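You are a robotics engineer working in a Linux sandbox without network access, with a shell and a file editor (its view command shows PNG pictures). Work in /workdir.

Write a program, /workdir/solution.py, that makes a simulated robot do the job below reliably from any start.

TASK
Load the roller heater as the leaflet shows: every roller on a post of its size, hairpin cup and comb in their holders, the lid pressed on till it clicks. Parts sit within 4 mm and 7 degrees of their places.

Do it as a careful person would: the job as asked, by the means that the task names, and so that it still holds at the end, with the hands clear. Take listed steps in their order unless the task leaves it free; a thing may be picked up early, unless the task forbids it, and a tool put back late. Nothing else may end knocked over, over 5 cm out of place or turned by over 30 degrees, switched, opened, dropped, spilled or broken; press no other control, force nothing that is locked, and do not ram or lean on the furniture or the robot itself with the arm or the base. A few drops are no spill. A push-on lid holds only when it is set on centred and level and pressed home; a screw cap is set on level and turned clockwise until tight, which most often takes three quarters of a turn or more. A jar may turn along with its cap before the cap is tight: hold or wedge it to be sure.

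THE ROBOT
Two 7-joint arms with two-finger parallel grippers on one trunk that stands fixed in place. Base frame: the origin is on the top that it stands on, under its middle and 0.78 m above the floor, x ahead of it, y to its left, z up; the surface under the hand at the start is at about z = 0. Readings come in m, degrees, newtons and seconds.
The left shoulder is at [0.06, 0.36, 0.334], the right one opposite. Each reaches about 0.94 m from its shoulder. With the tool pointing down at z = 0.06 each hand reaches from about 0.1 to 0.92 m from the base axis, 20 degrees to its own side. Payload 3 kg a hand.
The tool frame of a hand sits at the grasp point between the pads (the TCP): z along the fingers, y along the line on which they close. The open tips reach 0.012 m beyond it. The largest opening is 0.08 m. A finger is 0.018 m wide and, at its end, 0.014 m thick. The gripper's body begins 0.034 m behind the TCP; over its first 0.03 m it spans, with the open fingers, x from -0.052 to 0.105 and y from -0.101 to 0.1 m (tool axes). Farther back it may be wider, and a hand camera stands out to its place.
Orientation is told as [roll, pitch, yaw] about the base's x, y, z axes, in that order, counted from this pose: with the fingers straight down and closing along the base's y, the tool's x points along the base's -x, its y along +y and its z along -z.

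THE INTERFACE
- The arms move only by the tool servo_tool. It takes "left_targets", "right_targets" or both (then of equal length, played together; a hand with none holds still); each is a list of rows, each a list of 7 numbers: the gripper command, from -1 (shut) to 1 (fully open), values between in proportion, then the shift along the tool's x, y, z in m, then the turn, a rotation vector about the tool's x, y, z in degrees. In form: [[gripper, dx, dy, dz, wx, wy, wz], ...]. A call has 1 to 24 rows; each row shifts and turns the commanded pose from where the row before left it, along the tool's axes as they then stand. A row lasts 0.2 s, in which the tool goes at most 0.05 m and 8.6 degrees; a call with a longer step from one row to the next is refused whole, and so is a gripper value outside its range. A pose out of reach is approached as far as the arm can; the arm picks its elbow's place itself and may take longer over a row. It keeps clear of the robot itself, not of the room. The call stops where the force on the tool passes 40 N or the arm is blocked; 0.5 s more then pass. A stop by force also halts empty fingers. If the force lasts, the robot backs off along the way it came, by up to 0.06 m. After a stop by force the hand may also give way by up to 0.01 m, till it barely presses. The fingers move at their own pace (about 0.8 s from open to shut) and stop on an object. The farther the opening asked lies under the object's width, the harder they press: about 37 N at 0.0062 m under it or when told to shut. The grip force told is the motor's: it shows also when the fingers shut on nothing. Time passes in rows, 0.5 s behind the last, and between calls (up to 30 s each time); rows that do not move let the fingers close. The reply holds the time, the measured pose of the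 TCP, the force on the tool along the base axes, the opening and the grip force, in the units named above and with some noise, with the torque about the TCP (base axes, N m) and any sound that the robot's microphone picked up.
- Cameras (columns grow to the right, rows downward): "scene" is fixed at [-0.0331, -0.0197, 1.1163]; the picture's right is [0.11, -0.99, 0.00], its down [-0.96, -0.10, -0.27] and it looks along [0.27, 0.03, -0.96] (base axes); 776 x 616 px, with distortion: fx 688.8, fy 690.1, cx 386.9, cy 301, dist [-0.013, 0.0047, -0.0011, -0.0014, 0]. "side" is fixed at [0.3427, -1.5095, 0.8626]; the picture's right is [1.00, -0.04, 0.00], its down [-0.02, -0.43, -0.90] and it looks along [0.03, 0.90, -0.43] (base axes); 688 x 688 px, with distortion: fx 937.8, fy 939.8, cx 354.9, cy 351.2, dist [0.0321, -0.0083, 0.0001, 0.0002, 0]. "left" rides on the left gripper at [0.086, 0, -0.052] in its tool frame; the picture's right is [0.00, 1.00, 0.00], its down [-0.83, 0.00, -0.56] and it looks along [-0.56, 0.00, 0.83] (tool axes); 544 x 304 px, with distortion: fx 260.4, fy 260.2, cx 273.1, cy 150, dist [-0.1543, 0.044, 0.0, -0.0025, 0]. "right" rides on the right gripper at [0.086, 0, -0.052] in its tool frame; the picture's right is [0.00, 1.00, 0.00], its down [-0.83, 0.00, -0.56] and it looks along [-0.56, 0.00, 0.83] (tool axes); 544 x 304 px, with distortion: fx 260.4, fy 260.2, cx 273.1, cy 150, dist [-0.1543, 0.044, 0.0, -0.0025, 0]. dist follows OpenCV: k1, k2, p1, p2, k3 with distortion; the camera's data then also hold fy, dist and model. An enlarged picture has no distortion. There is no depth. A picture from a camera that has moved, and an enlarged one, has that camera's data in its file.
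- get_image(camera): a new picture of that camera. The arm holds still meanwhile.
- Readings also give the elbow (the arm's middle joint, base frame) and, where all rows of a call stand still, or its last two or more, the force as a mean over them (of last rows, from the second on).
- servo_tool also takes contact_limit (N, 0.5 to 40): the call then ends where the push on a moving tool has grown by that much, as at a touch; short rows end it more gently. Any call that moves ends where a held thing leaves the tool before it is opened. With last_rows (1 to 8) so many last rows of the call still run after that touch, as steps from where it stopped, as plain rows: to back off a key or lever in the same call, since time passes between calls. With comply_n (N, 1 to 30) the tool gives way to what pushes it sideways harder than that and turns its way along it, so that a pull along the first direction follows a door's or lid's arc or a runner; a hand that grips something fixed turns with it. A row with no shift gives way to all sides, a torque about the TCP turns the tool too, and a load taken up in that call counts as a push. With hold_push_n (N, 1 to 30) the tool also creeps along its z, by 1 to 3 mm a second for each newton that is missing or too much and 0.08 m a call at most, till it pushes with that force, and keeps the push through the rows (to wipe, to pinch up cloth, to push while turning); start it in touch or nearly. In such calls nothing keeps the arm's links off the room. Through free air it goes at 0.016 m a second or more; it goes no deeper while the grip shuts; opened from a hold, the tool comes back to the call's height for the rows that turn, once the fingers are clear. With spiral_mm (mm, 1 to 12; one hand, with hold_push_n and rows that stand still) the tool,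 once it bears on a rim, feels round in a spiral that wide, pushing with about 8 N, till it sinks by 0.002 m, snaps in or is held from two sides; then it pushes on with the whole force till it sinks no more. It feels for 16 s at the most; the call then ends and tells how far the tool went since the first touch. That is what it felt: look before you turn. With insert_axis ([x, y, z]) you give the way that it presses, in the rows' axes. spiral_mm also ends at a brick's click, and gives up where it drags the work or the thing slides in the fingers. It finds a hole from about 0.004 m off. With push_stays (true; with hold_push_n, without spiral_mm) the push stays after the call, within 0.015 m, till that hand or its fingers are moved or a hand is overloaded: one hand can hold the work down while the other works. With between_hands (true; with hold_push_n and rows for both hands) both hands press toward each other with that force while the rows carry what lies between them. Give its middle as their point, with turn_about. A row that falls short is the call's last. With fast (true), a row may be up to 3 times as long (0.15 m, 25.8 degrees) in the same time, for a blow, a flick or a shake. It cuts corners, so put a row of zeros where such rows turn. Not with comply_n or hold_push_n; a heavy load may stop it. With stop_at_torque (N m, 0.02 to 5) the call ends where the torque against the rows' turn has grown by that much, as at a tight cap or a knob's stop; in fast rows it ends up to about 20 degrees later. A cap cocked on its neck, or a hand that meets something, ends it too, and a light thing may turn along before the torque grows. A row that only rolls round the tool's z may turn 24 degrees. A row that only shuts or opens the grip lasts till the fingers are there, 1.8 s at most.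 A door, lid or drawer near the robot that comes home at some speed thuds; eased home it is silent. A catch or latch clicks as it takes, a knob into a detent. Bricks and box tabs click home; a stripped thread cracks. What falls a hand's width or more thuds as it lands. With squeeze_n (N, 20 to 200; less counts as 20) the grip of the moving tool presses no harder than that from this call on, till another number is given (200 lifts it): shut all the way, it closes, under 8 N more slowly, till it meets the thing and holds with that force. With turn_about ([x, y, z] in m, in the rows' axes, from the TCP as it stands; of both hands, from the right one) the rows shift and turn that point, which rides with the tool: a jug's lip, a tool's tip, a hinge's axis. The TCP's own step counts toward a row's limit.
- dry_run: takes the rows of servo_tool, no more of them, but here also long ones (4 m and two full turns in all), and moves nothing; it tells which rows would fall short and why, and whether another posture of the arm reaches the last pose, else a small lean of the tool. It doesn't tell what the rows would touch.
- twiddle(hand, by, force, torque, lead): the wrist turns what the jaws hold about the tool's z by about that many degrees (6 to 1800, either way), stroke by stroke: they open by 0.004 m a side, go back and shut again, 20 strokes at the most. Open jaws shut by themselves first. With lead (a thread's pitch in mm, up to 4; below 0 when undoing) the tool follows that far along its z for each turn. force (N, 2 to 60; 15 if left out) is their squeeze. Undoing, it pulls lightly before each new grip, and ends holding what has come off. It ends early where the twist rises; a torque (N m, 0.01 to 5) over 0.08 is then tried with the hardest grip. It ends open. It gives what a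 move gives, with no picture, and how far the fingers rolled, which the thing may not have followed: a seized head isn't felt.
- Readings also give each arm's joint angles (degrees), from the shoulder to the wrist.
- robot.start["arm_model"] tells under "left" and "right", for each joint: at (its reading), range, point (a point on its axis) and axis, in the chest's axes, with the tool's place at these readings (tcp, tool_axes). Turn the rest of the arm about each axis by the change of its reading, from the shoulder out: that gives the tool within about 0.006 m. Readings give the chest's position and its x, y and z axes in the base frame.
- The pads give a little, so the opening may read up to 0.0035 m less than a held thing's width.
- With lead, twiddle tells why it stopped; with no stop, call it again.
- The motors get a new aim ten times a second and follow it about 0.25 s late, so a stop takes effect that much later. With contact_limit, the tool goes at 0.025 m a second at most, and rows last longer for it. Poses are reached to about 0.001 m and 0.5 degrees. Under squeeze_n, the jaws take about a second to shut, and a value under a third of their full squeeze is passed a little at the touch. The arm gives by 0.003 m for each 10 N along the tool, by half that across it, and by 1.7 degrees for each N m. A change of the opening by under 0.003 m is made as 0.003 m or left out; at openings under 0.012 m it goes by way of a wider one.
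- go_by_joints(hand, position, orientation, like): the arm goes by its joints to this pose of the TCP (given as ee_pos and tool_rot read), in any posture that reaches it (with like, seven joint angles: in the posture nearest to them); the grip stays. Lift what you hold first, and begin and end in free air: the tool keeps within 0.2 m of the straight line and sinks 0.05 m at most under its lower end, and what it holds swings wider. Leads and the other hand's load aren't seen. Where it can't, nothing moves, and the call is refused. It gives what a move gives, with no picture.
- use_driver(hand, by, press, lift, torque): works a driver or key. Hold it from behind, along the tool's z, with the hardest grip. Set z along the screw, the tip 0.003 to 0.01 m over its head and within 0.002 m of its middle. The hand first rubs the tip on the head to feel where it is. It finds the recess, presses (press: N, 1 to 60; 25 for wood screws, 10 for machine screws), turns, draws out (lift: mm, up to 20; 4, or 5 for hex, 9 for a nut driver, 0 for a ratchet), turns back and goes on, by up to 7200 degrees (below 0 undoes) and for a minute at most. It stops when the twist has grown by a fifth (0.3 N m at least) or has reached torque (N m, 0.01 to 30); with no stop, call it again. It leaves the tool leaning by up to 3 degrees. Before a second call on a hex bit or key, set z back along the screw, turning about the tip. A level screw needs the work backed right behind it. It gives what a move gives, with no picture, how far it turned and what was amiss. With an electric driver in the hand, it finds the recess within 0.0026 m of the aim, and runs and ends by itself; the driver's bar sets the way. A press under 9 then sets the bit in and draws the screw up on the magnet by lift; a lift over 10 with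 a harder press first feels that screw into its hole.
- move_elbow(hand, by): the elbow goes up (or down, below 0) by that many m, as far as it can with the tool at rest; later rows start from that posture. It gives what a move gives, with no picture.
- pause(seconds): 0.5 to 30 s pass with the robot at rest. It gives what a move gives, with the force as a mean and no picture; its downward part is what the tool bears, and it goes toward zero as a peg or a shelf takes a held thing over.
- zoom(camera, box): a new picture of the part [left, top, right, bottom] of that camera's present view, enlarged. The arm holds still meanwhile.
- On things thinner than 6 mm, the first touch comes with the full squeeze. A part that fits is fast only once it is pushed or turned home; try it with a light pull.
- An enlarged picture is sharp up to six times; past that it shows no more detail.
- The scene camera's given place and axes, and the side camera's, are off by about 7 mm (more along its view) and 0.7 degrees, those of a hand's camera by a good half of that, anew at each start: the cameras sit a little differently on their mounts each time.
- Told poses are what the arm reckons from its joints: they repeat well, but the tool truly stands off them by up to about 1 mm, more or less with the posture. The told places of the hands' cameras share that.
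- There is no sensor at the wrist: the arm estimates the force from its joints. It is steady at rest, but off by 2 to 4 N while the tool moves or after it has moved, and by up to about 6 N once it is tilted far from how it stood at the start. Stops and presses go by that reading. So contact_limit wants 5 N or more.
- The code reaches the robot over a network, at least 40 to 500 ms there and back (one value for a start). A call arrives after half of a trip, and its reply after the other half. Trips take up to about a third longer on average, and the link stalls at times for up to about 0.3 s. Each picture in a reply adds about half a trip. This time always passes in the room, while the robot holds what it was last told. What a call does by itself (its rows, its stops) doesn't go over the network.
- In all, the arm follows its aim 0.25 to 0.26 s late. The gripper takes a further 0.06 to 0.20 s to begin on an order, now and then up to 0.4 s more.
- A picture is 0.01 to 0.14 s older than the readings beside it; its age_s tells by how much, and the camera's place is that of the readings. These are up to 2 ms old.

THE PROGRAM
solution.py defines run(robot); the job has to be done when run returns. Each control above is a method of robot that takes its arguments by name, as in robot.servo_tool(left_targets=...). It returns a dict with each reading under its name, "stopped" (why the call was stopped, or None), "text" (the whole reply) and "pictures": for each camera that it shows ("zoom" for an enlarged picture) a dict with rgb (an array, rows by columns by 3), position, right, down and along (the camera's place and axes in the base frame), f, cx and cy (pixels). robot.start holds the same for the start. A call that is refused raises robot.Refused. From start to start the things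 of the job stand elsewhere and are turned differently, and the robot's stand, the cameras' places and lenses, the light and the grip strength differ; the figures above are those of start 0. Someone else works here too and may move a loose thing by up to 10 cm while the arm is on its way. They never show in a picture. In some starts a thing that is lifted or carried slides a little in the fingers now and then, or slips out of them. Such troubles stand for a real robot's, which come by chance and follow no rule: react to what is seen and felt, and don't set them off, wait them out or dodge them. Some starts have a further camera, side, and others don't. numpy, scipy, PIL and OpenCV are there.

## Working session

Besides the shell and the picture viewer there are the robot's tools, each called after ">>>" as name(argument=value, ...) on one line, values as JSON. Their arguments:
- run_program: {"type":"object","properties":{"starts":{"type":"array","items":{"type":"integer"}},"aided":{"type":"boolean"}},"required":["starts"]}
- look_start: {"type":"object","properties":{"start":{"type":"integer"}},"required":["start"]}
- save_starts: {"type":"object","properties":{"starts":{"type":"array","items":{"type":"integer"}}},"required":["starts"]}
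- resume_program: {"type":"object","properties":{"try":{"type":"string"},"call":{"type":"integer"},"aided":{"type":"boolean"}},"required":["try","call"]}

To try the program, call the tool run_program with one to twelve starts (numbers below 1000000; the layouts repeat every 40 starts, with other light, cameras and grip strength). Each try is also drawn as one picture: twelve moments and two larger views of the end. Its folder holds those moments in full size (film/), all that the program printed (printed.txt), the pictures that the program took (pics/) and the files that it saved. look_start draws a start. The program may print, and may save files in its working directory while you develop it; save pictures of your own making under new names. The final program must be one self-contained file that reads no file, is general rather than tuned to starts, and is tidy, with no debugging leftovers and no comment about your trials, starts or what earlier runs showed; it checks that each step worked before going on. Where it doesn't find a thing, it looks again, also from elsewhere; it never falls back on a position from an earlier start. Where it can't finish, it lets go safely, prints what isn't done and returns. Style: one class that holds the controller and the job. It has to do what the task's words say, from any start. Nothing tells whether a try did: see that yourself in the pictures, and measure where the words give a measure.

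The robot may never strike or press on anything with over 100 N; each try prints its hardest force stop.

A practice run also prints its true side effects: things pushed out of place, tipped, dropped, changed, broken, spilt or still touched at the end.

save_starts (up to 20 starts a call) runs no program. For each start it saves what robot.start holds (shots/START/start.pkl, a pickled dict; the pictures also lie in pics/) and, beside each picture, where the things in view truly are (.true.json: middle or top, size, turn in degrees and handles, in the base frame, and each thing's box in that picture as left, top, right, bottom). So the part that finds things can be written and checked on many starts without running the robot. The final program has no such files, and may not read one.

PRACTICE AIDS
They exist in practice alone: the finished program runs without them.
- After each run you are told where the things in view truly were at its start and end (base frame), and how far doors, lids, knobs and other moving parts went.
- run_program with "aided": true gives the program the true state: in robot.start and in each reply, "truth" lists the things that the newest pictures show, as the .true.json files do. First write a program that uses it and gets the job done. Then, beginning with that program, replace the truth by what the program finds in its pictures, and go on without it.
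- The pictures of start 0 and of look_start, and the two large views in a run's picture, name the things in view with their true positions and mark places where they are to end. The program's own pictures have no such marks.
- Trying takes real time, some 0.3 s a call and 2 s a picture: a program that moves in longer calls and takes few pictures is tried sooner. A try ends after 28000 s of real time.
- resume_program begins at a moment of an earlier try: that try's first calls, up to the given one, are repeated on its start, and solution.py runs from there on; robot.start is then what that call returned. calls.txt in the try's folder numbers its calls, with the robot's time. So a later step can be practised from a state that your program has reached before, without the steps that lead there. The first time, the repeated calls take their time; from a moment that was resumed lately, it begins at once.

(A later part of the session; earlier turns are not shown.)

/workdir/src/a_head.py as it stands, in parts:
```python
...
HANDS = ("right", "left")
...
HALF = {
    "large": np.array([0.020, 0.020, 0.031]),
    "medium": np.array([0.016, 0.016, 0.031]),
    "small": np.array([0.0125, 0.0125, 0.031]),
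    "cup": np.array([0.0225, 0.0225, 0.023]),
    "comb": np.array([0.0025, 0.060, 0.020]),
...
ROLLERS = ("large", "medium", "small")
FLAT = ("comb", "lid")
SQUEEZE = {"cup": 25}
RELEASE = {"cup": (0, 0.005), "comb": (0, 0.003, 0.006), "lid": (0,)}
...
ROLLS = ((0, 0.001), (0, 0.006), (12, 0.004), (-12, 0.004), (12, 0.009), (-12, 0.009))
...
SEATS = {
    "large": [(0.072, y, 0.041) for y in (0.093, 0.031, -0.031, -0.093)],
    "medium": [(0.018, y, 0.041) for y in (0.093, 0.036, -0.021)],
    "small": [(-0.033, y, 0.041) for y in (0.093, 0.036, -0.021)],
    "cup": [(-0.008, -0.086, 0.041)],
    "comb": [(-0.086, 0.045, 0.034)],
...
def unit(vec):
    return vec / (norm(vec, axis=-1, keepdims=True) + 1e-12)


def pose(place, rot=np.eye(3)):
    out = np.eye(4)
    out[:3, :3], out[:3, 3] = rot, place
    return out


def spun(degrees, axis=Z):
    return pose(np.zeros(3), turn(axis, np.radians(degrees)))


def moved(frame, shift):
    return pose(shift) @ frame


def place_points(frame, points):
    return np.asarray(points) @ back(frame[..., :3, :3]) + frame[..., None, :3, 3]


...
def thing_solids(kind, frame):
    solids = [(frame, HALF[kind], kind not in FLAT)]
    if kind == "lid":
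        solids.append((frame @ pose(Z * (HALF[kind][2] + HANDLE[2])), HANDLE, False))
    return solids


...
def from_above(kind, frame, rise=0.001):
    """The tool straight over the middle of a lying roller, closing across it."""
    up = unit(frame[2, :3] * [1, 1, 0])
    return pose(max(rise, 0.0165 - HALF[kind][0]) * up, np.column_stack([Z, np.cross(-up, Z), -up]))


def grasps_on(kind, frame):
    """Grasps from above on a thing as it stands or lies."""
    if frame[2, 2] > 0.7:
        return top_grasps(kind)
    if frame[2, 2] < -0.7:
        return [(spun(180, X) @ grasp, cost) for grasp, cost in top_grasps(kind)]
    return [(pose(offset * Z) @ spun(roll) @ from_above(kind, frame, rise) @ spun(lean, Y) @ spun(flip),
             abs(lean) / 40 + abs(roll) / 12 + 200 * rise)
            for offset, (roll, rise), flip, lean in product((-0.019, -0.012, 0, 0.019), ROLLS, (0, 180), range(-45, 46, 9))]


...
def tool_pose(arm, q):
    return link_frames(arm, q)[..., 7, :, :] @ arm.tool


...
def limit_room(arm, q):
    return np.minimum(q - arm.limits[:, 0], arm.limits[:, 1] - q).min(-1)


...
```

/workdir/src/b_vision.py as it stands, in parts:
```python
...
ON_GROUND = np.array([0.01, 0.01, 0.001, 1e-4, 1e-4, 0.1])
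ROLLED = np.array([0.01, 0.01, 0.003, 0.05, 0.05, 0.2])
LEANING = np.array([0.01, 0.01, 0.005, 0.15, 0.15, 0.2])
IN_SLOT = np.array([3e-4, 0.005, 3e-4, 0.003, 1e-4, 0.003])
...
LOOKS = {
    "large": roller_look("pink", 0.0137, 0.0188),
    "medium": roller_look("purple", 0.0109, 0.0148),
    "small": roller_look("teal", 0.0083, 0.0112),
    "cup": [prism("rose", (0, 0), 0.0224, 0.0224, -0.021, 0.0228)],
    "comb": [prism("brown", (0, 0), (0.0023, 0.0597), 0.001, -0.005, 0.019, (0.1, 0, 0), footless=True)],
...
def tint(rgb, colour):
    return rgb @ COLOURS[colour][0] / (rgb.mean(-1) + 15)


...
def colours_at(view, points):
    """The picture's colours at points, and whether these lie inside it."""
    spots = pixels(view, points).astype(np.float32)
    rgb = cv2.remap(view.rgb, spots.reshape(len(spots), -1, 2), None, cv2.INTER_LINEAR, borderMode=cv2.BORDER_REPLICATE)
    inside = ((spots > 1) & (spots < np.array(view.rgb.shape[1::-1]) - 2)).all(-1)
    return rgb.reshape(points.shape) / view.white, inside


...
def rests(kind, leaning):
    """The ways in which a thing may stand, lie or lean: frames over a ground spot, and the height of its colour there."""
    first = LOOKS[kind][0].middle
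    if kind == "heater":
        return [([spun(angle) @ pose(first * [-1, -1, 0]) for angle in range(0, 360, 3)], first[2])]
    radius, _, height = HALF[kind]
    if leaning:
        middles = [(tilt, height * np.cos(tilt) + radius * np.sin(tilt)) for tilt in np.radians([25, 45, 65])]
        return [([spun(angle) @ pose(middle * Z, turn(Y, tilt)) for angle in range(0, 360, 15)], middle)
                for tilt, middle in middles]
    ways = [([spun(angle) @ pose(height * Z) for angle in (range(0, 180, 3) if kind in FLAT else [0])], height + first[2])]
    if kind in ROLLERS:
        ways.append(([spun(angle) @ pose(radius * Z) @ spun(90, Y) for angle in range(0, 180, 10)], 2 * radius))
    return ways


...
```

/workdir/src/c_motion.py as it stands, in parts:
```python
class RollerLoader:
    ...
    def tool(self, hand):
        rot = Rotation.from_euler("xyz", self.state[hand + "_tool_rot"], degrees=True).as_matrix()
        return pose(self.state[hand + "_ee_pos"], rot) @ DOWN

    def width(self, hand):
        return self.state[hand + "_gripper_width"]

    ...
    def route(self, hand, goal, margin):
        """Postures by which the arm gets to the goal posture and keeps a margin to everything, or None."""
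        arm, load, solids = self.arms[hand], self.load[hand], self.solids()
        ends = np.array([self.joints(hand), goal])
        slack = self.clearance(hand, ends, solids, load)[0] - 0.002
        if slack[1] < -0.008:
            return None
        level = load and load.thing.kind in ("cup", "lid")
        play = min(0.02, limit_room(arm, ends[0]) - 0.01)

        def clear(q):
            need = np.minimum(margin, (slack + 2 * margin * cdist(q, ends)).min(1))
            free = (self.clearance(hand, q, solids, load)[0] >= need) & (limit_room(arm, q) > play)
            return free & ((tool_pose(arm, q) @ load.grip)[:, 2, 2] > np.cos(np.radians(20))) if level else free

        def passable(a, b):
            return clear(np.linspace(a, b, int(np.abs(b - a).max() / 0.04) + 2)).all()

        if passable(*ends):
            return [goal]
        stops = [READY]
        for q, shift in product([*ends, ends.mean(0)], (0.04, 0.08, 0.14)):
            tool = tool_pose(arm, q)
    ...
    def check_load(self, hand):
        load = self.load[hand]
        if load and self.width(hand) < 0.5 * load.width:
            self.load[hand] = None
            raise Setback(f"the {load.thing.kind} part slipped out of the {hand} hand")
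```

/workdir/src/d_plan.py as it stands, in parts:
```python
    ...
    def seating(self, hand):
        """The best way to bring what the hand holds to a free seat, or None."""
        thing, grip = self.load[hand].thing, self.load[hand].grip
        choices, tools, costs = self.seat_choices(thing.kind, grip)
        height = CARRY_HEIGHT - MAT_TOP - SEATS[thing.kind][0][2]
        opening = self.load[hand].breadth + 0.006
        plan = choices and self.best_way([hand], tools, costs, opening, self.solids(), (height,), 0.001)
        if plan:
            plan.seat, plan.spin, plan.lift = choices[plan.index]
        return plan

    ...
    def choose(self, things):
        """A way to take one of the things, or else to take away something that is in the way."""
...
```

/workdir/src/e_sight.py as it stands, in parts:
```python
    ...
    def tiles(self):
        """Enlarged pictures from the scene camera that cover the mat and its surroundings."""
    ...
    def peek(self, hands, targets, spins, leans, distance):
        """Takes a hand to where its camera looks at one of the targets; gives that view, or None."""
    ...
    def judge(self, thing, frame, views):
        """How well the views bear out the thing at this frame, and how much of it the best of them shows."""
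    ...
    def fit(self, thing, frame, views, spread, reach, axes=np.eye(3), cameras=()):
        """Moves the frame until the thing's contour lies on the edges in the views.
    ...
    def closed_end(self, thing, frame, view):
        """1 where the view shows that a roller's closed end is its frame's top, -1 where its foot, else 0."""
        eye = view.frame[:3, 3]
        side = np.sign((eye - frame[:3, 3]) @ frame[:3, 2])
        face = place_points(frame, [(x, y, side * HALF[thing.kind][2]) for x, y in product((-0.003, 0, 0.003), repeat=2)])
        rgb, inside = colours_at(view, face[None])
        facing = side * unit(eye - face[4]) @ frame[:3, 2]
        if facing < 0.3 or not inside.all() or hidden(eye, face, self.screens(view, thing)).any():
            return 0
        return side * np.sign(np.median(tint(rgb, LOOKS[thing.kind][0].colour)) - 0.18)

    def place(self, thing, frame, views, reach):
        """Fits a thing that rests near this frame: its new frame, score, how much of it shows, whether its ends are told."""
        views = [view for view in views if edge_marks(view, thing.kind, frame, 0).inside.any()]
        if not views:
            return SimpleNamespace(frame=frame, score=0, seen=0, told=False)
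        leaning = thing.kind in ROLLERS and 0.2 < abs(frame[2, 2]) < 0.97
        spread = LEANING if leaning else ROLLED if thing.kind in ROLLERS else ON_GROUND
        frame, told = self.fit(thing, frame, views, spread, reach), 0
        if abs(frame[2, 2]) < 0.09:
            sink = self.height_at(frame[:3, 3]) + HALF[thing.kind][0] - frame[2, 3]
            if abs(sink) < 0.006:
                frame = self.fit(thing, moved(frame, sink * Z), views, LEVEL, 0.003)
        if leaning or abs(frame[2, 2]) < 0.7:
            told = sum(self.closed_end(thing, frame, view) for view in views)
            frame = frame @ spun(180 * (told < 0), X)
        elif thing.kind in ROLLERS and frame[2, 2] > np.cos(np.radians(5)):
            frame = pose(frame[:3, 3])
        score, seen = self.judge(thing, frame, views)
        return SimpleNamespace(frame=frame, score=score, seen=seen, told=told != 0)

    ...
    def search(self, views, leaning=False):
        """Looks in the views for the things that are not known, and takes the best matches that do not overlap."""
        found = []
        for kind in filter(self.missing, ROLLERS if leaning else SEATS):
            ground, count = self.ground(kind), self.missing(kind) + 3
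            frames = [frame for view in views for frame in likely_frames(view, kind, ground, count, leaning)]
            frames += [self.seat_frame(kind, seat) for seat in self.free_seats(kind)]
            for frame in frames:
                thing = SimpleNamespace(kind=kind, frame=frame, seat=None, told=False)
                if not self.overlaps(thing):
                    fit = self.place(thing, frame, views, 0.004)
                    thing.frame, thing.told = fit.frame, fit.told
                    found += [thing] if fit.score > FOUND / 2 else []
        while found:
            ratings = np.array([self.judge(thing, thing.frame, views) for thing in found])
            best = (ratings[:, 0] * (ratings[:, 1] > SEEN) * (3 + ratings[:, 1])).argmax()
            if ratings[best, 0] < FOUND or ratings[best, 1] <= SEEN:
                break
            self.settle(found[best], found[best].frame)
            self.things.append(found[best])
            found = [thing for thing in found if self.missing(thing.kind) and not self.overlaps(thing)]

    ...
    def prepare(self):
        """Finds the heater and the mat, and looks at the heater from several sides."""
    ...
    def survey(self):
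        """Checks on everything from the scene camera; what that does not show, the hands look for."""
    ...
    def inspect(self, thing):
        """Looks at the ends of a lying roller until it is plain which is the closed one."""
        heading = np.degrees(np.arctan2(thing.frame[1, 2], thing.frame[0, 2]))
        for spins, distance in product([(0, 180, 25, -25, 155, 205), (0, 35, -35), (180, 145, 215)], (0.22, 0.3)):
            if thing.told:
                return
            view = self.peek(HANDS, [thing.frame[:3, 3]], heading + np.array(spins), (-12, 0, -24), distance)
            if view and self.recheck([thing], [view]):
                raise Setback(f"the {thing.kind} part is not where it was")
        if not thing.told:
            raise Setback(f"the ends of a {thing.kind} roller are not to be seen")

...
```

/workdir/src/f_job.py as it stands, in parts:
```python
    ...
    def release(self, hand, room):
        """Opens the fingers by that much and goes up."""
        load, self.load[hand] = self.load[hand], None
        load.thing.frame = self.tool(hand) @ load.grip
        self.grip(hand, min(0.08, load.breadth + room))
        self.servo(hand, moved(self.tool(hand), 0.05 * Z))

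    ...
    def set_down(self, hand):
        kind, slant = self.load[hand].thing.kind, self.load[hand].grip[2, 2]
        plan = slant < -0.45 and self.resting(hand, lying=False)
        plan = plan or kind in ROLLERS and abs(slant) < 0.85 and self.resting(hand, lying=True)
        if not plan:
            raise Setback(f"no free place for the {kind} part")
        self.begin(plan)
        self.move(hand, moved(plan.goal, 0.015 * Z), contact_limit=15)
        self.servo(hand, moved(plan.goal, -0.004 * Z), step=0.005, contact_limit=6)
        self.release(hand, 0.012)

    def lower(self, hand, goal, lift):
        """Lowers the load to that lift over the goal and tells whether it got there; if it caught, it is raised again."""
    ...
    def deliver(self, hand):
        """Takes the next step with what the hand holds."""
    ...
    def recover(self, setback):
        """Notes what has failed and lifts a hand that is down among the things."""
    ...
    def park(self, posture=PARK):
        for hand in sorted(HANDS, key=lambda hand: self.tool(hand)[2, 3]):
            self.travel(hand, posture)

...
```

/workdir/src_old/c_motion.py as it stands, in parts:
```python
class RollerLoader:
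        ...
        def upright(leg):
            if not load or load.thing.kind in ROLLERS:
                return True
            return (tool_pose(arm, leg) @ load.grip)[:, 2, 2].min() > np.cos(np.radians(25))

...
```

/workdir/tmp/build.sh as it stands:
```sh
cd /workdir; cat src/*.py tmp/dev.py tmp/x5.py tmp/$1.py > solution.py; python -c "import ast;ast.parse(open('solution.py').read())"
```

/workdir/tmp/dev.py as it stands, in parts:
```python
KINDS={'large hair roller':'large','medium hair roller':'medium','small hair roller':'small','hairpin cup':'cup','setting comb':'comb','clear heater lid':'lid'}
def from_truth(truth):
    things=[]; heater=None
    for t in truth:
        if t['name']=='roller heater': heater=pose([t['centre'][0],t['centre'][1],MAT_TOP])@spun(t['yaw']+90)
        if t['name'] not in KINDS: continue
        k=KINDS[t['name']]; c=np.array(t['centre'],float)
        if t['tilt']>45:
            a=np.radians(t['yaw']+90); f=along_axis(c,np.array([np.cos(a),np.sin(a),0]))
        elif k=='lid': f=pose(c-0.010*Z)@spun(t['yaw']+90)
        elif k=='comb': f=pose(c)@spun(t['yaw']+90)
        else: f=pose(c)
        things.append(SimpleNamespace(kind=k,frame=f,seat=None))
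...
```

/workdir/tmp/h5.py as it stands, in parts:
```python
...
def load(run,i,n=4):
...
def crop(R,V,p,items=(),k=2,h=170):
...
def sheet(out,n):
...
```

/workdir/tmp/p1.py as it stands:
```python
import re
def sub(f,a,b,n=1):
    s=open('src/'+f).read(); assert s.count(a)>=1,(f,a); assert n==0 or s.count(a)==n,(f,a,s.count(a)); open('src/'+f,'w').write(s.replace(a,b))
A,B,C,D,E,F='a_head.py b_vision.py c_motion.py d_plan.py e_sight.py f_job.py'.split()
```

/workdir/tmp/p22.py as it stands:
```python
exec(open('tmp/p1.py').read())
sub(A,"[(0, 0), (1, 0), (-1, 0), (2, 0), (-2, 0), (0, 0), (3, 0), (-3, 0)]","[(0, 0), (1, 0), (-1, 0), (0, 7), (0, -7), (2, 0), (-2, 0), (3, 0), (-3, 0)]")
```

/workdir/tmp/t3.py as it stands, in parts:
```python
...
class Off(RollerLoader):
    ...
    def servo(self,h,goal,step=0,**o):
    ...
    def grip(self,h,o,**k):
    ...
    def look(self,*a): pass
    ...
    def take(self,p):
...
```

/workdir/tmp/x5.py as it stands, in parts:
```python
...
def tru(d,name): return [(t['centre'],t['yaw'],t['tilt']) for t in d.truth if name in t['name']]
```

```bash
cd /workdir; cat tmp/v.py; cat tmp/m_e4.py; cat tmp/m_e2.py; grep -vE "^  #|SNAP" runs/025_start233/log.txt | sed -n '60,140p' | cut -c1-170
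```

```text
import sys,json,pickle,time,glob
exec(''.join(open(f).read() for f in sorted(glob.glob('src/*.py')))); exec(open('tmp/dev.py').read())
np.set_printoptions(precision=2,suppress=True,linewidth=190)
def loader(s):
    return RollerLoader(SimpleNamespace(start=pickle.load(open(f'shots/{s%40}/start.pkl','rb'))))
def at(R,shot):
    for h in HANDS:
        R.state[h+'_joint angles']=np.degrees(shot['q'][h]); R.state[h+'_gripper_width']=shot['w'][h]; T=shot['tools'][h]
        R.state[h+'_ee_pos']=T[:3,3]; R.state[h+'_tool_rot']=Rotation.from_matrix((T@DOWN)[:3,:3]).as_euler('xyz',degrees=True)
    return R.as_view(shot['cam'],shot['pic'])
def draw(view,items,k=2,R=None):
    im=cv2.resize(np.clip(view.rgb[:,:,::-1]*1.2,0,255).astype(np.uint8),None,fx=k,fy=k,interpolation=cv2.INTER_CUBIC)
    for t,f in items:
        e=edge_marks(view,t.kind,f,.0014); hid=hidden(view.frame[:3,3],e.points,R.screens(view,t)) if R else e.shown*False
        for p,m,h in zip(pixels(view,e.points[e.shown]),e.marks[e.shown],hid[e.shown]):
            if abs(p).max()<3000: cv2.circle(im,tuple(int(v) for v in (((p+.5)*k-.5)*8)),10,(255,128,0) if h else (0,255,0) if m>.5 else (0,0,255),-1,cv2.LINE_AA,3)
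    return im
def delta(a,b): return np.r_[(a[:3,3]-b[:3,3])*1000,np.degrees(rotvec(a[:3,:3]@b[:3,:3].T))]
HEAT=SimpleNamespace(kind='heater')
def MAIN(d):
    import json
    run,i=json.load(open('/workdir/tmp/arg.json'))
    s=int(run.split('start')[1])
    st0=pickle.load(open(f'/workdir/shots/{s%40}/start.pkl','rb')); d.arms={h:make_arm(st0,h) for h in HANDS}; d.robot.start=dict(d.robot.start,pictures=st0['pictures'])
    restore(d,run,i,True)
    h=[h for h in HANDS if d.load[h]][0]; load=d.load[h]; g0=load.grip
    for e in (0,0.004,-0.004,0.002):
        load.grip=g0@pose(e*Y); plan=d.seating(h); d.begin(plan)
        goal=d.seat_frame('comb',0)@spun(plan.spin)@inv(load.grip)
        d.move(h,moved(goal,(d.tool(h)[2,3]-goal[2,3])*Z)); d.look('scene'); print('The before',e,tru(d,'comb'),d.err(load.thing,d.tool(h)@load.grip))
        ok=any(d.thread(h,moved(goal,d.heater[:3,:2]@x),plan.lift) for x in SIDESTEPS)
        d.look(h); print('The after',ok,tru(d,'comb'),tru(d,'roller heater'),dl(d.tool(h),goal))
        d.move(h,moved(d.tool(h),.06*Z))
def MAIN(d):
    st0=pickle.load(open('/workdir/shots/0/start.pkl','rb')); d.arms={h:make_arm(st0,h) for h in HANDS}; d.robot.start=dict(d.robot.start,pictures=st0['pictures'])
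    restore(d,'019_start40',133)
    comb=[t for t in d.things if t.kind=='comb'][0]
    try: d.check_comb(comb)
    except Setback as e: d.recover(e)
    while d.setbacks<6:
        try:
            if not d.step(): break
        except Setback as e: d.recover(e)
    d.let_go()
TAKE small [ 0.4027 -0.105   0.0413]  right 1.0 0.0221 
  SIGHT small moved [ 0.8 -0.3  0. ] err  [0.93 1.  ]
  SIGHT small moved [ 0.5  0.2 -1.1] err  [1. 1.]
SEAT right 0 0 1.3 0.0102
  LOAD small slid [0. 0. 0.] 0.0 err  [1.   0.68]
SURVEY shots 89 92 missing {} seated 9
TAKE small [ 0.1771 -0.0381  0.0123] lying left 5.9 0.0121 
  SIGHT small moved [-0.7  0.4 -0.2] err  [0.8 1. ]
  SIGHT small moved [-1.7  0.   0.4] err  [1. 1.]
MEET
  LOAD small slid [0. 0. 0.] 0.0 err  [0.93 1.  ]
SEAT right 2 0 2.1 0.0105
  LOAD small slid [-2.6 -0.  -0.7] 2.4 err  [1.   0.68]
SURVEY shots 99 102 missing {} seated 10
TAKE cup [ 0.4033 -0.2492  0.0323]  right 1.4 0.0231 
  SIGHT cup moved [0.8 0.1 0.1] err  [1. 1.]
  SIGHT cup moved [ 0.   0.  -0.1] err  [1. 1.]
Setback: the right hand ended 1 mm from its goal (stopped in row 5 (right hand): the held thing left the tool; the commanded pose is now the measured one)
  GONE cup [ 0.4041 -0.249   0.0323] None 0.0 err 
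SURVEY shots 105 109 missing {} seated 10
TAKE lid [0.4071 0.3926 0.0496]  left 5.1 0.0905 aside
  SIGHT lid moved [-1.8  2.5  1.1] err  [0.97 0.75]
  SIGHT lid moved [-0.3 -2.1  1.2] err  [0.94 0.64]
SETDOWN
Setback: the left hand ended 9 mm from its goal (None)
SETDOWN
Setback: the left hand ended 6 mm from its goal (stopped in row 1 (left hand): the force on the tool changed by as much as was asked; the commanded pose now lies on the r
SETDOWN
  GONE cup [0.3421 0.5029 0.032 ] None 0.02101195005883588 err 
  GONE cup [ 0.3334 -0.0343  0.073 ] None 0.01428628607133808 err 
  GONE cup [0.333  0.0095 0.073 ] None 0.3623181667894138 err 
  GONE cup [0.4078 0.2531 0.032 ] None 0.0 err 
  GONE cup [ 0.4093 -0.069   0.032 ] None 0.0 err 
SURVEY shots 112 133 missing {'cup': 1} seated 10
TAKE comb [0.2598 0.3713 0.029 ]  right 6.8 0.0298 
  SIGHT comb moved [ 0.3 -0.  -0. ] err  [0.96 1.  ]
  SIGHT comb moved [ 0.1 -0.  -0.1] err  [0.94 1.  ]
SEAT right 0 0.003 2.8 0.0065
  LOAD comb slid [0. 0. 0.] 0.0 err  [1.   0.54]
  THREAD [0.5 1.9 3.7]
  COMBFIT [0.95 1.  ] [ 0.0177 -0.5763  0.0101] 0.0 None
  COMBFIT [0.05 1.  ] [-0.0006  1.3581  6.9993] 0.117 None
  COMBFIT [0.38 1.  ] [ 0.     -2.549   6.9983] -0.117 None
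  GONE cup [0.4614 0.084  0.032 ] None 0.013043478260869565 err 
  REFUSED left [0.3984872745533414, 0.5969278448598212, 0.5308887223801994] go_by_joints was refused: it found no way there; nothing moved
  GONE cup [0.3333 0.0097 0.073 ] None 0.35328335565908187 err 
  GONE cup [ 0.4585 -0.0589  0.032 ] None 0.0 err 
SURVEY shots 138 155 missing {} seated 11
TAKE lid [ 0.2758 -0.2055  0.0664]  left 6.9 0.1099 aside
Setback: the lid part is not as it was
SURVEY shots 157 160 missing {} seated 11
TAKE lid [ 0.2758 -0.2055  0.0664]  left 6.9 0.1099 aside
Setback: the lid part is not as it was
SURVEY shots 162 165 missing {} seated 11
TAKE lid [ 0.2758 -0.2055  0.0664]  left 6.9 0.1099 aside
Setback: the lid part is not as it was
SURVEY shots 167 170 missing {} seated 11
TAKE lid [ 0.2758 -0.2055  0.0664]  left 6.9 0.1099 aside
Setback: the lid part is not as it was
SURVEY shots 172 175 missing {} seated 11
TAKE lid [ 0.2758 -0.2055  0.0664]  left 6.9 0.1099 aside
Setback: the lid part is not as it was
SURVEY shots 177 180 missing {} seated 11
TAKE lid [ 0.2758 -0.2055  0.0664]  left 6.9 0.1099 aside
Setback: the lid part is not as it was
SURVEY shots 182 185 missing {} seated 11
TAKE lid [ 0.2758 -0.2055  0.0664]  left 6.9 0.1099 aside
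Setback: the lid part is not as it was
SURVEY shots 187 190 missing {} seated 11
TAKE lid [ 0.2758 -0.2055  0.0664]  left 6.9 0.1099 aside
Setback: the lid part is not as it was
Not loaded: cup (1), lid (1)
```

```bash
cd /workdir; grep -h -o "stop=.*left the tool.*" runs/*/log.txt | sed 's/row [0-9]*/row N/' | cut -c1-150 | sort | uniq -c; grep -h -B1 "left the tool" runs/025_start233/log.txt runs/022_start214/log.txt runs/025_start227/log.txt | cut -c1-330; grep -A3 -h "held thing left" runs/025_start233/log.txt | cut -c1-250
```

```text
      1 stop=stopped (left hand): the held thing left the tool; the commanded pose is now the measured one ['heard: thud']
      1 stop=stopped (right hand): the held thing left the tool; the commanded pose is now the measured one ['heard: thud']
      2 stop=stopped in row N (left hand): the held thing left the tool; the commanded pose is now the measured one ['heard: thud']
     13 stop=stopped in row N (left hand): the held thing left the tool; the commanded pose is now the measured one []
     15 stop=stopped in row N (right hand): the held thing left the tool; the commanded pose is now the measured one []
MEET
  #204 go_by l {} t=395.1 p=[0.3511, -0.1485, 0.1759] rot=[0.1, -14.3, -137.7] F=[0.2, 0.1, -0.6] T=[0.04, -0.2, -0.11] w=0.0 g=29.0 stop=stopped (left hand): the held thing left the tool; the commanded pose is now the measured one ['heard: thud']
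--
  #353 servo r {'squeeze_n': 25} t=655.2 p=[0.4039, -0.2483, 0.044] rot=[0.0, 0.1, -0.9] F=[-0.3, 1.8, -0.1] T=[-0.18, 0.2, -0.05] w=0.0449 g=23.7 stop=None []
  #354 servo r {} t=657.0 p=[0.4032, -0.2486, 0.1539] rot=[0.0, -0.1, -0.9] F=[-1.3, 0.2, 0.1] T=[0.01, 0.0, -0.2] w=0.029 g=0.2 stop=stopped in row 5 (right hand): the held thing left the tool; the commanded pose is now the measured one []
Setback: the right hand ended 1 mm from its goal (stopped in row 5 (right hand): the held thing left the tool; the commanded pose is now the measured one)
--
  #220 servo r {'squeeze_n': 40} t=351.7 p=[0.3706, -0.1489, 0.0599] rot=[0.2, -0.1, 29.9] F=[0.3, -0.5, 1.4] T=[0.03, 0.06, 0.09] w=0.025 g=20.9 stop=None []
  #221 servo r {} t=353.1 p=[0.3702, -0.1487, 0.1395] rot=[0.2, -0.1, 29.9] F=[0.2, -0.4, -1.0] T=[-0.11, 0.04, -0.03] w=0.0 g=12.9 stop=stopped in row 4 (right hand): the held thing left the tool; the commanded pose is now the measured one []
--
  #545 servo l {'squeeze_n': 40} t=730.9 p=[0.4425, 0.3505, 0.1096] rot=[-0.1, -0.1, -93.3] F=[-1.9, 0.7, 1.5] T=[-0.23, 0.01, 0.02] w=0.0139 g=21.3 stop=None []
  #546 servo l {} t=732.1 p=[0.4424, 0.3506, 0.1843] rot=[-0.1, 0.0, -93.3] F=[-0.8, 0.5, -0.2] T=[-0.08, -0.01, 0.01] w=0.0 g=16.8 stop=stopped in row 4 (left hand): the held thing left the tool; the commanded pose is now the measured one []
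--
  #800 servo l {'squeeze_n': 40} t=1034.9 p=[0.4422, 0.3512, 0.1091] rot=[0.0, -0.1, 86.0] F=[0.0, 1.6, 3.0] T=[0.01, 0.12, 0.08] w=0.0139 g=21.1 stop=None []
  #801 servo l {} t=1036.1 p=[0.4424, 0.3513, 0.1783] rot=[0.0, -0.1, 86.0] F=[-2.5, 1.8, -0.2] T=[-0.12, -0.13, 0.0] w=0.0 g=17.0 stop=stopped in row 4 (left hand): the held thing left the tool; the commanded pose is now the measured one []
--
  #186 servo r {'squeeze_n': 40} t=331.4 p=[0.372, -0.4415, 0.0609] rot=[0.0, -0.2, -90.0] F=[-0.1, 0.5, 0.3] T=[0.05, -0.2, 0.36] w=0.0318 g=28.0 stop=None []
  #187 servo r {} t=333.1 p=[0.3719, -0.4414, 0.1703] rot=[0.0, -0.3, -90.0] F=[-1.0, -2.1, 0.2] T=[0.31, -0.16, 0.1] w=0.0 g=15.3 stop=stopped in row 5 (right hand): the held thing left the tool; the commanded pose is now the measured one []
--
  #225 servo r {'squeeze_n': 40} t=398.3 p=[0.4187, -0.434, 0.0326] rot=[-2.0, 36.0, 92.2] F=[-0.8, -1.1, 0.1] T=[0.08, -0.28, 0.33] w=0.0622 g=28.6 stop=None []
  #226 servo r {} t=399.8 p=[0.4187, -0.4347, 0.1236] rot=[-2.0, 35.9, 92.4] F=[-0.2, -0.3, 0.2] T=[0.05, -0.12, -0.14] w=0.034 g=0.1 stop=stopped in row 5 (right hand): the held thing left the tool; the commanded pose is now the measured one []
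Setback: the right hand ended 19 mm from its goal (stopped in row 5 (right hand): the held thing left the tool; the commanded pose is now the measured one)
--
  #246 servo r {'squeeze_n': 40} t=432.0 p=[0.4121, -0.4359, 0.0328] rot=[1.6, -26.8, -86.3] F=[-1.5, -0.9, 0.4] T=[0.21, -0.29, 0.35] w=0.0622 g=27.8 stop=None []
  #247 servo r {} t=433.8 p=[0.4113, -0.436, 0.1293] rot=[1.6, -26.9, -86.4] F=[-1.0, -1.6, 0.2] T=[0.2, -0.22, 0.05] w=0.0 g=20.8 stop=stopped in row 5 (right hand): the held thing left the tool; the commanded pose is now the measured one []
  #204 go_by l {} t=395.1 p=[0.3511, -0.1485, 0.1759] rot=[0.1, -14.3, -137.7] F=[0.2, 0.1, -0.6] T=[0.04, -0.2, -0.11] w=0.0 g=29.0 stop=stopped (left hand): the held thing left the tool; the commanded pose is now the measured one ['heard: thud']
Setback: the medium part slipped out of the left hand
  GONE medium [ 0.1631 -0.2614  0.016 ] None 0.0 err 
SURVEY shots 65 68 missing {} seated 6
--
  #354 servo r {} t=657.0 p=[0.4032, -0.2486, 0.1539] rot=[0.0, -0.1, -0.9] F=[-1.3, 0.2, 0.1] T=[0.01, 0.0, -0.2] w=0.029 g=0.2 stop=stopped in row 5 (right hand): the held thing left the tool; the commanded pose is now the measured one []
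Setback: the right hand ended 1 mm from its goal (stopped in row 5 (right hand): the held thing left the tool; the commanded pose is now the measured one)
  #355 servo r {} t=658.0 p=[0.4023, -0.2484, 0.1621] rot=[0.0, -0.1, -0.9] F=[-2.2, -0.7, -0.2] T=[0.19, -0.11, -0.25] w=0.0 g=5.8 stop=None []
  GONE cup [ 0.4041 -0.249   0.0323] None 0.0 err 
  SNAP 109 left survey
```

```bash
cd /workdir; mkdir -p bak; cp -r src bak/src_025; cat > tmp/p20.py <<'E'
exec(open('tmp/p1.py').read())
sub(A,'''FLAT = ("comb", "lid")
''','''ROUND = (*ROLLERS, "cup")
FLAT = ("comb", "lid")
''')
sub(A,"kind not in FLAT)]\n    if kind == \"lid\"","kind in ROUND)]\n    if kind == \"lid\"")
sub(A,'''    return [(pose(offset * Z) @ spun(roll) @ from_above(kind, frame, rise) @ spun(lean, Y) @ spun(flip),
             abs(lean) / 40 + abs(roll) / 12 + 200 * rise)
            for offset, (roll, rise), flip, lean in product((-0.019, -0.012, 0, 0.019), ROLLS, (0, 180), range(-45, 46, 9))]
''','''    offsets = (HALF[kind][2] - 0.012) * np.array([-1, -0.63, 0, 1])
    return [(pose(offset * Z) @ spun(roll) @ from_above(kind, frame, rise) @ spun(lean, Y) @ spun(flip),
             abs(lean) / 40 + abs(roll) / 12 + 200 * rise)
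            for offset, (roll, rise), flip, lean in product(offsets, ROLLS, (0, 180), range(-45, 46, 9))]
''')
sub(B,'''LEANING = np.array''','''ROCKING = np.array([0.01, 0.01, 0.005, 0.015, 0.04, 0.1])
LEANING = np.array''')
sub(B,'''    if kind in ROLLERS:
        ways''','''    if kind in ROUND:
        ways''')
sub(C,'''        if load and self.width(hand) < 0.5 * load.width:
''','''        lost = f"({hand} hand): the held thing left" in (self.state.get("stopped") or "")
        if load and (lost or self.width(hand) < 0.5 * load.width):
''')
sub(C,'''            return free & ((tool_pose(arm, q) @ load.grip)[:, 2, 2] > np.cos(np.radians(20))) if level else free
''','''            return free & (upright(q) > least) if level else free
''')
sub(C,'''        level = load and load.thing.kind in ("cup", "lid")
        play = min(0.02, limit_room(arm, ends[0]) - 0.01)

        def clear(q):
''','''        level = load and load.thing.kind in ("cup", "lid")
        play = min(0.02, limit_room(arm, ends[0]) - 0.01)

        def tilt(q):
            return np.degrees(np.arccos(np.clip((tool_pose(arm, q) @ load.grip)[:, 2, 2], -1, 1)))

        def clear(q):
''')
sub(C,"(upright(q) > least)","(tilt(q) < tilt(ends).max() + 18)")
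sub(E,'''        """1 where the view shows that a roller's closed end is its frame's top, -1 where its foot, else 0."""''',
'''        """1 where the view shows that a round thing's closed end is its frame's top, -1 where its foot, else 0."""''')
sub(E,'''        leaning = thing.kind in ROLLERS and 0.2 < abs(frame[2, 2]) < 0.97
        spread = LEANING if leaning else ROLLED if thing.kind in ROLLERS else ON_GROUND
        frame, told = self.fit(thing, frame, views, spread, reach), 0
''','''        leaning = thing.kind in ROUND and 0.2 < abs(frame[2, 2]) < 0.97
        rolling = thing.kind in ROLLERS or abs(frame[2, 2]) < 0.7
        spread = LEANING if leaning else ROLLED if rolling else ROCKING if thing.kind == "lid" else ON_GROUND
        frame, told = self.fit(thing, frame, views, spread, reach, frame[:3, :3] if thing.kind == "lid" else np.eye(3)), 0
''')
sub(E,'''            frame = frame @ spun(180 * (told < 0), X)
        elif thing.kind in ROLLERS and frame''','''            frame = frame @ spun(180 * (told > 0 if thing.kind == "cup" else told < 0), X)
        elif thing.kind in ROUND and frame''')
sub(E,"ROLLERS if leaning else SEATS","ROUND if leaning else SEATS")
sub(E,'''"""Looks at the ends of a lying roller until''','''"""Looks at the ends of a lying thing until''')
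sub(E,'''the ends of a {thing.kind} roller are not''','''the ends of the {thing.kind} part are not''')
sub(F,"plan or kind in ROLLERS and abs","plan or kind in ROUND and abs")
sub(F,'''        kind, slant = self.load[hand].thing.kind, self.load[hand].grip[2, 2]
''','''        thing, grip = self.load[hand].thing, self.load[hand].grip
        kind, slant = thing.kind, grip[2, 2]
''')
sub(F,'''        self.release(hand, 0.012)
''','''        self.release(hand, 0.012)
        thing.frame = plan.goal @ grip
''')
E
python tmp/p20.py; cat > tmp/h20.py <<'E'
__name__='x'; exec(open('tmp/h5.py').read())
run='025_start233'
R,V=load(run,105,4); R.things=[t for t in R.things if t.kind!='cup']
t0=time.time(); R.search(V); R.search(V,leaning=True); print(time.time()-t0)
c=[t for t in R.things if t.kind=='cup']; print(c); out=[]
for t in c:
    print(R.judge(t,t.frame,V)); out.append(crop(R,V,t.frame[:3,3],[(t,t.frame)],3))
R,V=load(run,112,4); R.things=[t for t in R.things if t.kind!='cup']; R.search(V); cup=[t for t in R.things if t.kind=='cup'][0]; print(cup,R.judge(cup,cup.frame,V))
out.append(crop(R,V,cup.frame[:3,3],[(cup,cup.frame)],3))
for i in (119,125,128,145,154,155):
    R2,V2=load(run,i,1); R2.things=[t for t in R2.things if t.kind!='cup']; f=R2.place(cup,cup.frame,V2,.005); print(i,f.frame[:3,3],f.frame[:3,2],f.score,f.seen,f.told)
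    eye=V2[0].frame[:3,3]; side=np.sign((eye-f.frame[:3,3])@f.frame[:3,2])
    for r in (.003,.008):
        face=place_points(f.frame,[(x,y,side*.023) for x,y in product((-r,0,r),repeat=2)]); rgb,ins=colours_at(V2[0],face[None]); print('   ',side,side*unit(eye-face[4])@f.frame[:3,2],tint(rgb,'rose')[0])
    out.append(crop(R2,V2,f.frame[:3,3],[(cup,f.frame)],3))
sheet(out,4)
E
OMP_NUM_THREADS=1 python tmp/h20.py
```

```text
2.1691572666168213
[namespace(kind='cup', frame=array([[-0.  , -0.99,  0.14,  0.4 ],
       [ 0.02,  0.14,  0.99, -0.3 ],
       [-1.  ,  0.  ,  0.02,  0.03],
       [ 0.  ,  0.  ,  0.  ,  1.  ]]), seat=None, told=False)]
(np.float64(1.0), np.float64(1.0))
namespace(kind='cup', frame=array([[-0.  , -1.  ,  0.06,  0.4 ],
       [-0.  ,  0.06,  1.  , -0.33],
       [-1.  , -0.  , -0.  ,  0.03],
       [ 0.  ,  0.  ,  0.  ,  1.  ]]), seat=None, told=False) (np.float64(0.9681421548038764), np.float64(0.5588235294117647))
119 [ 0.4  -0.33  0.03] [ 0.13  0.99 -0.01] 0.6006337784797822 1.0 False
    -1.0 0.20710860953345644 [0.02 0.1  0.25 0.05 0.23 0.27 0.14 0.26 0.26]
    -1.0 0.20710860953345644 [0.15 0.02 0.2  0.14 0.23 0.2  0.07 0.22 0.19]
125 [ 0.4  -0.33  0.03] [0.11 0.99 0.01] 0.80780000537077 1.0 False
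    1.0 0.10080236183926289 [0.25 0.25 0.26 0.23 0.24 0.25 0.22 0.22 0.24]
    1.0 0.10080236183926289 [0.28 0.26 0.27 0.23 0.24 0.26 0.19 0.21 0.23]
128 [ 0.4  -0.33  0.03] [ 0.12  0.99 -0.  ] 0.8629017920067745 1.0 False
    -1.0 0.2545438233619044 [0.17 0.11 0.09 0.19 0.11 0.16 0.22 0.12 0.22]
    -1.0 0.2545438233619044 [0.21 0.07 0.23 0.21 0.11 0.28 0.23 0.19 0.19]
145 [ 0.4  -0.33  0.03] [ 0.14  0.99 -0.  ] 0.619160068635231 0.9705882352941176 False
    -1.0 0.20576912715477588 [0.02 0.08 0.12 0.04 0.16 0.14 0.12 0.2  0.17]
    -1.0 0.20576912715477588 [0.11 0.03 0.16 0.12 0.16 0.2  0.07 0.2  0.21]
154 [ 0.4  -0.33  0.03] [ 0.11  0.99 -0.01] 0.8495416998171872 1.0 False
    -1.0 0.263819050003845 [0.17 0.13 0.1  0.22 0.16 0.19 0.27 0.2  0.25]
    -1.0 0.263819050003845 [0.19 0.08 0.19 0.22 0.16 0.22 0.24 0.25 0.17]
155 [ 0.4  -0.33  0.03] [-0.13 -0.99 -0.01] 1.0 0.7647058823529411 True
    -1.0 0.3420398576455227 [0.31 0.32 0.31 0.31 0.31 0.31 0.31 0.31 0.3 ]
    -1.0 0.3420398576455227 [0.31 0.31 0.31 0.31 0.31 0.3  0.3  0.29 0.3 ]
```

```bash
cd /workdir; cat > tmp/p21.py <<'E'
exec(open('tmp/p1.py').read())
sub(E,'''        face = place_points(frame, [(x, y, side * HALF[thing.kind][2]) for x, y in product((-0.003, 0, 0.003), repeat=2)])
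''','''        steps = np.array([-1, 0, 1]) * (0.007 if thing.kind == "cup" else 0.003)
        face = place_points(frame, list(product(steps, steps, [side * HALF[thing.kind][2]])))
''')
sub(E,'''        return side * np.sign(np.median(tint(rgb, LOOKS[thing.kind][0].colour)) - 0.18)
''','''        # A roller's open end is dark; the cup's is mottled by the hairpins.
        tints = tint(rgb, LOOKS[thing.kind][0].colour)
        return side * np.sign(np.median(tints) - (2.5 * np.ptp(tints) if thing.kind == "cup" else 0.18))
''')
E
python tmp/p21.py; cat > tmp/m_d1.py <<'E'
def first(d,kind):
    def step():
        d.attempt=None
        for hand in HANDS:
            if d.load[hand]: d.deliver(hand); return True
        d.park(); d.survey()
        loose=[t for t in d.things if t.kind==kind and t.seat is None]
        if not loose: return False
        if loose[0].frame[2,2]<.7: d.inspect(loose[0])
        d.take(d.choose(loose)); return True
    return step
def drive(d,kind,until=lambda:False,n=14):
    st=first(d,kind)
    for _ in range(n):
        try:
            if until() or not st(): break
        except Setback as e: d.recover(e)
def held(d,kind): return next((h for h in HANDS if d.load[h] and d.load[h].thing.kind==kind),None)
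def MAIN(d):
    for hand in HANDS: d.servo(hand, moved(d.tool(hand), [-0.08, 0, 0.1]), 0.045)
    d.prepare()
    rng=np.random.default_rng(int(d.heater[0,3]*1e6))
    # cup
    drive(d,'cup',lambda:held(d,'cup')); h=held(d,'cup')
    T=d.tool(h); a=rng.uniform(0,6.28); d.servo(h,pose(T[:3,3])@spun(25,np.array([np.cos(a),np.sin(a),0]))@pose([0,0,0],T[:3,:3]))
    d.load[h]=None; d.grip(h,.07); d.look('scene'); print('The cup dropped',tru(d,'cup'))
    drive(d,'cup'); d.look('scene'); print('The cup ends',tru(d,'cup'),[t.seat for t in d.things if t.kind=='cup'])
    drive(d,'comb',lambda:held(d,'comb')); h=held(d,'comb')
    d.load[h]=None; d.grip(h,.012); d.look(h); d.park(); d.tag='flat'; d.tiles(); print('The comb dropped',tru(d,'comb'))
    p=np.array(tru(d,'comb')[0][0])
    for sp in (0,90,180): d.peek(HANDS,[p],range(sp-30,sp+31,30),(0,15),.2)
E
sh tmp/build.sh m_d1
```

```text
(no output)
```

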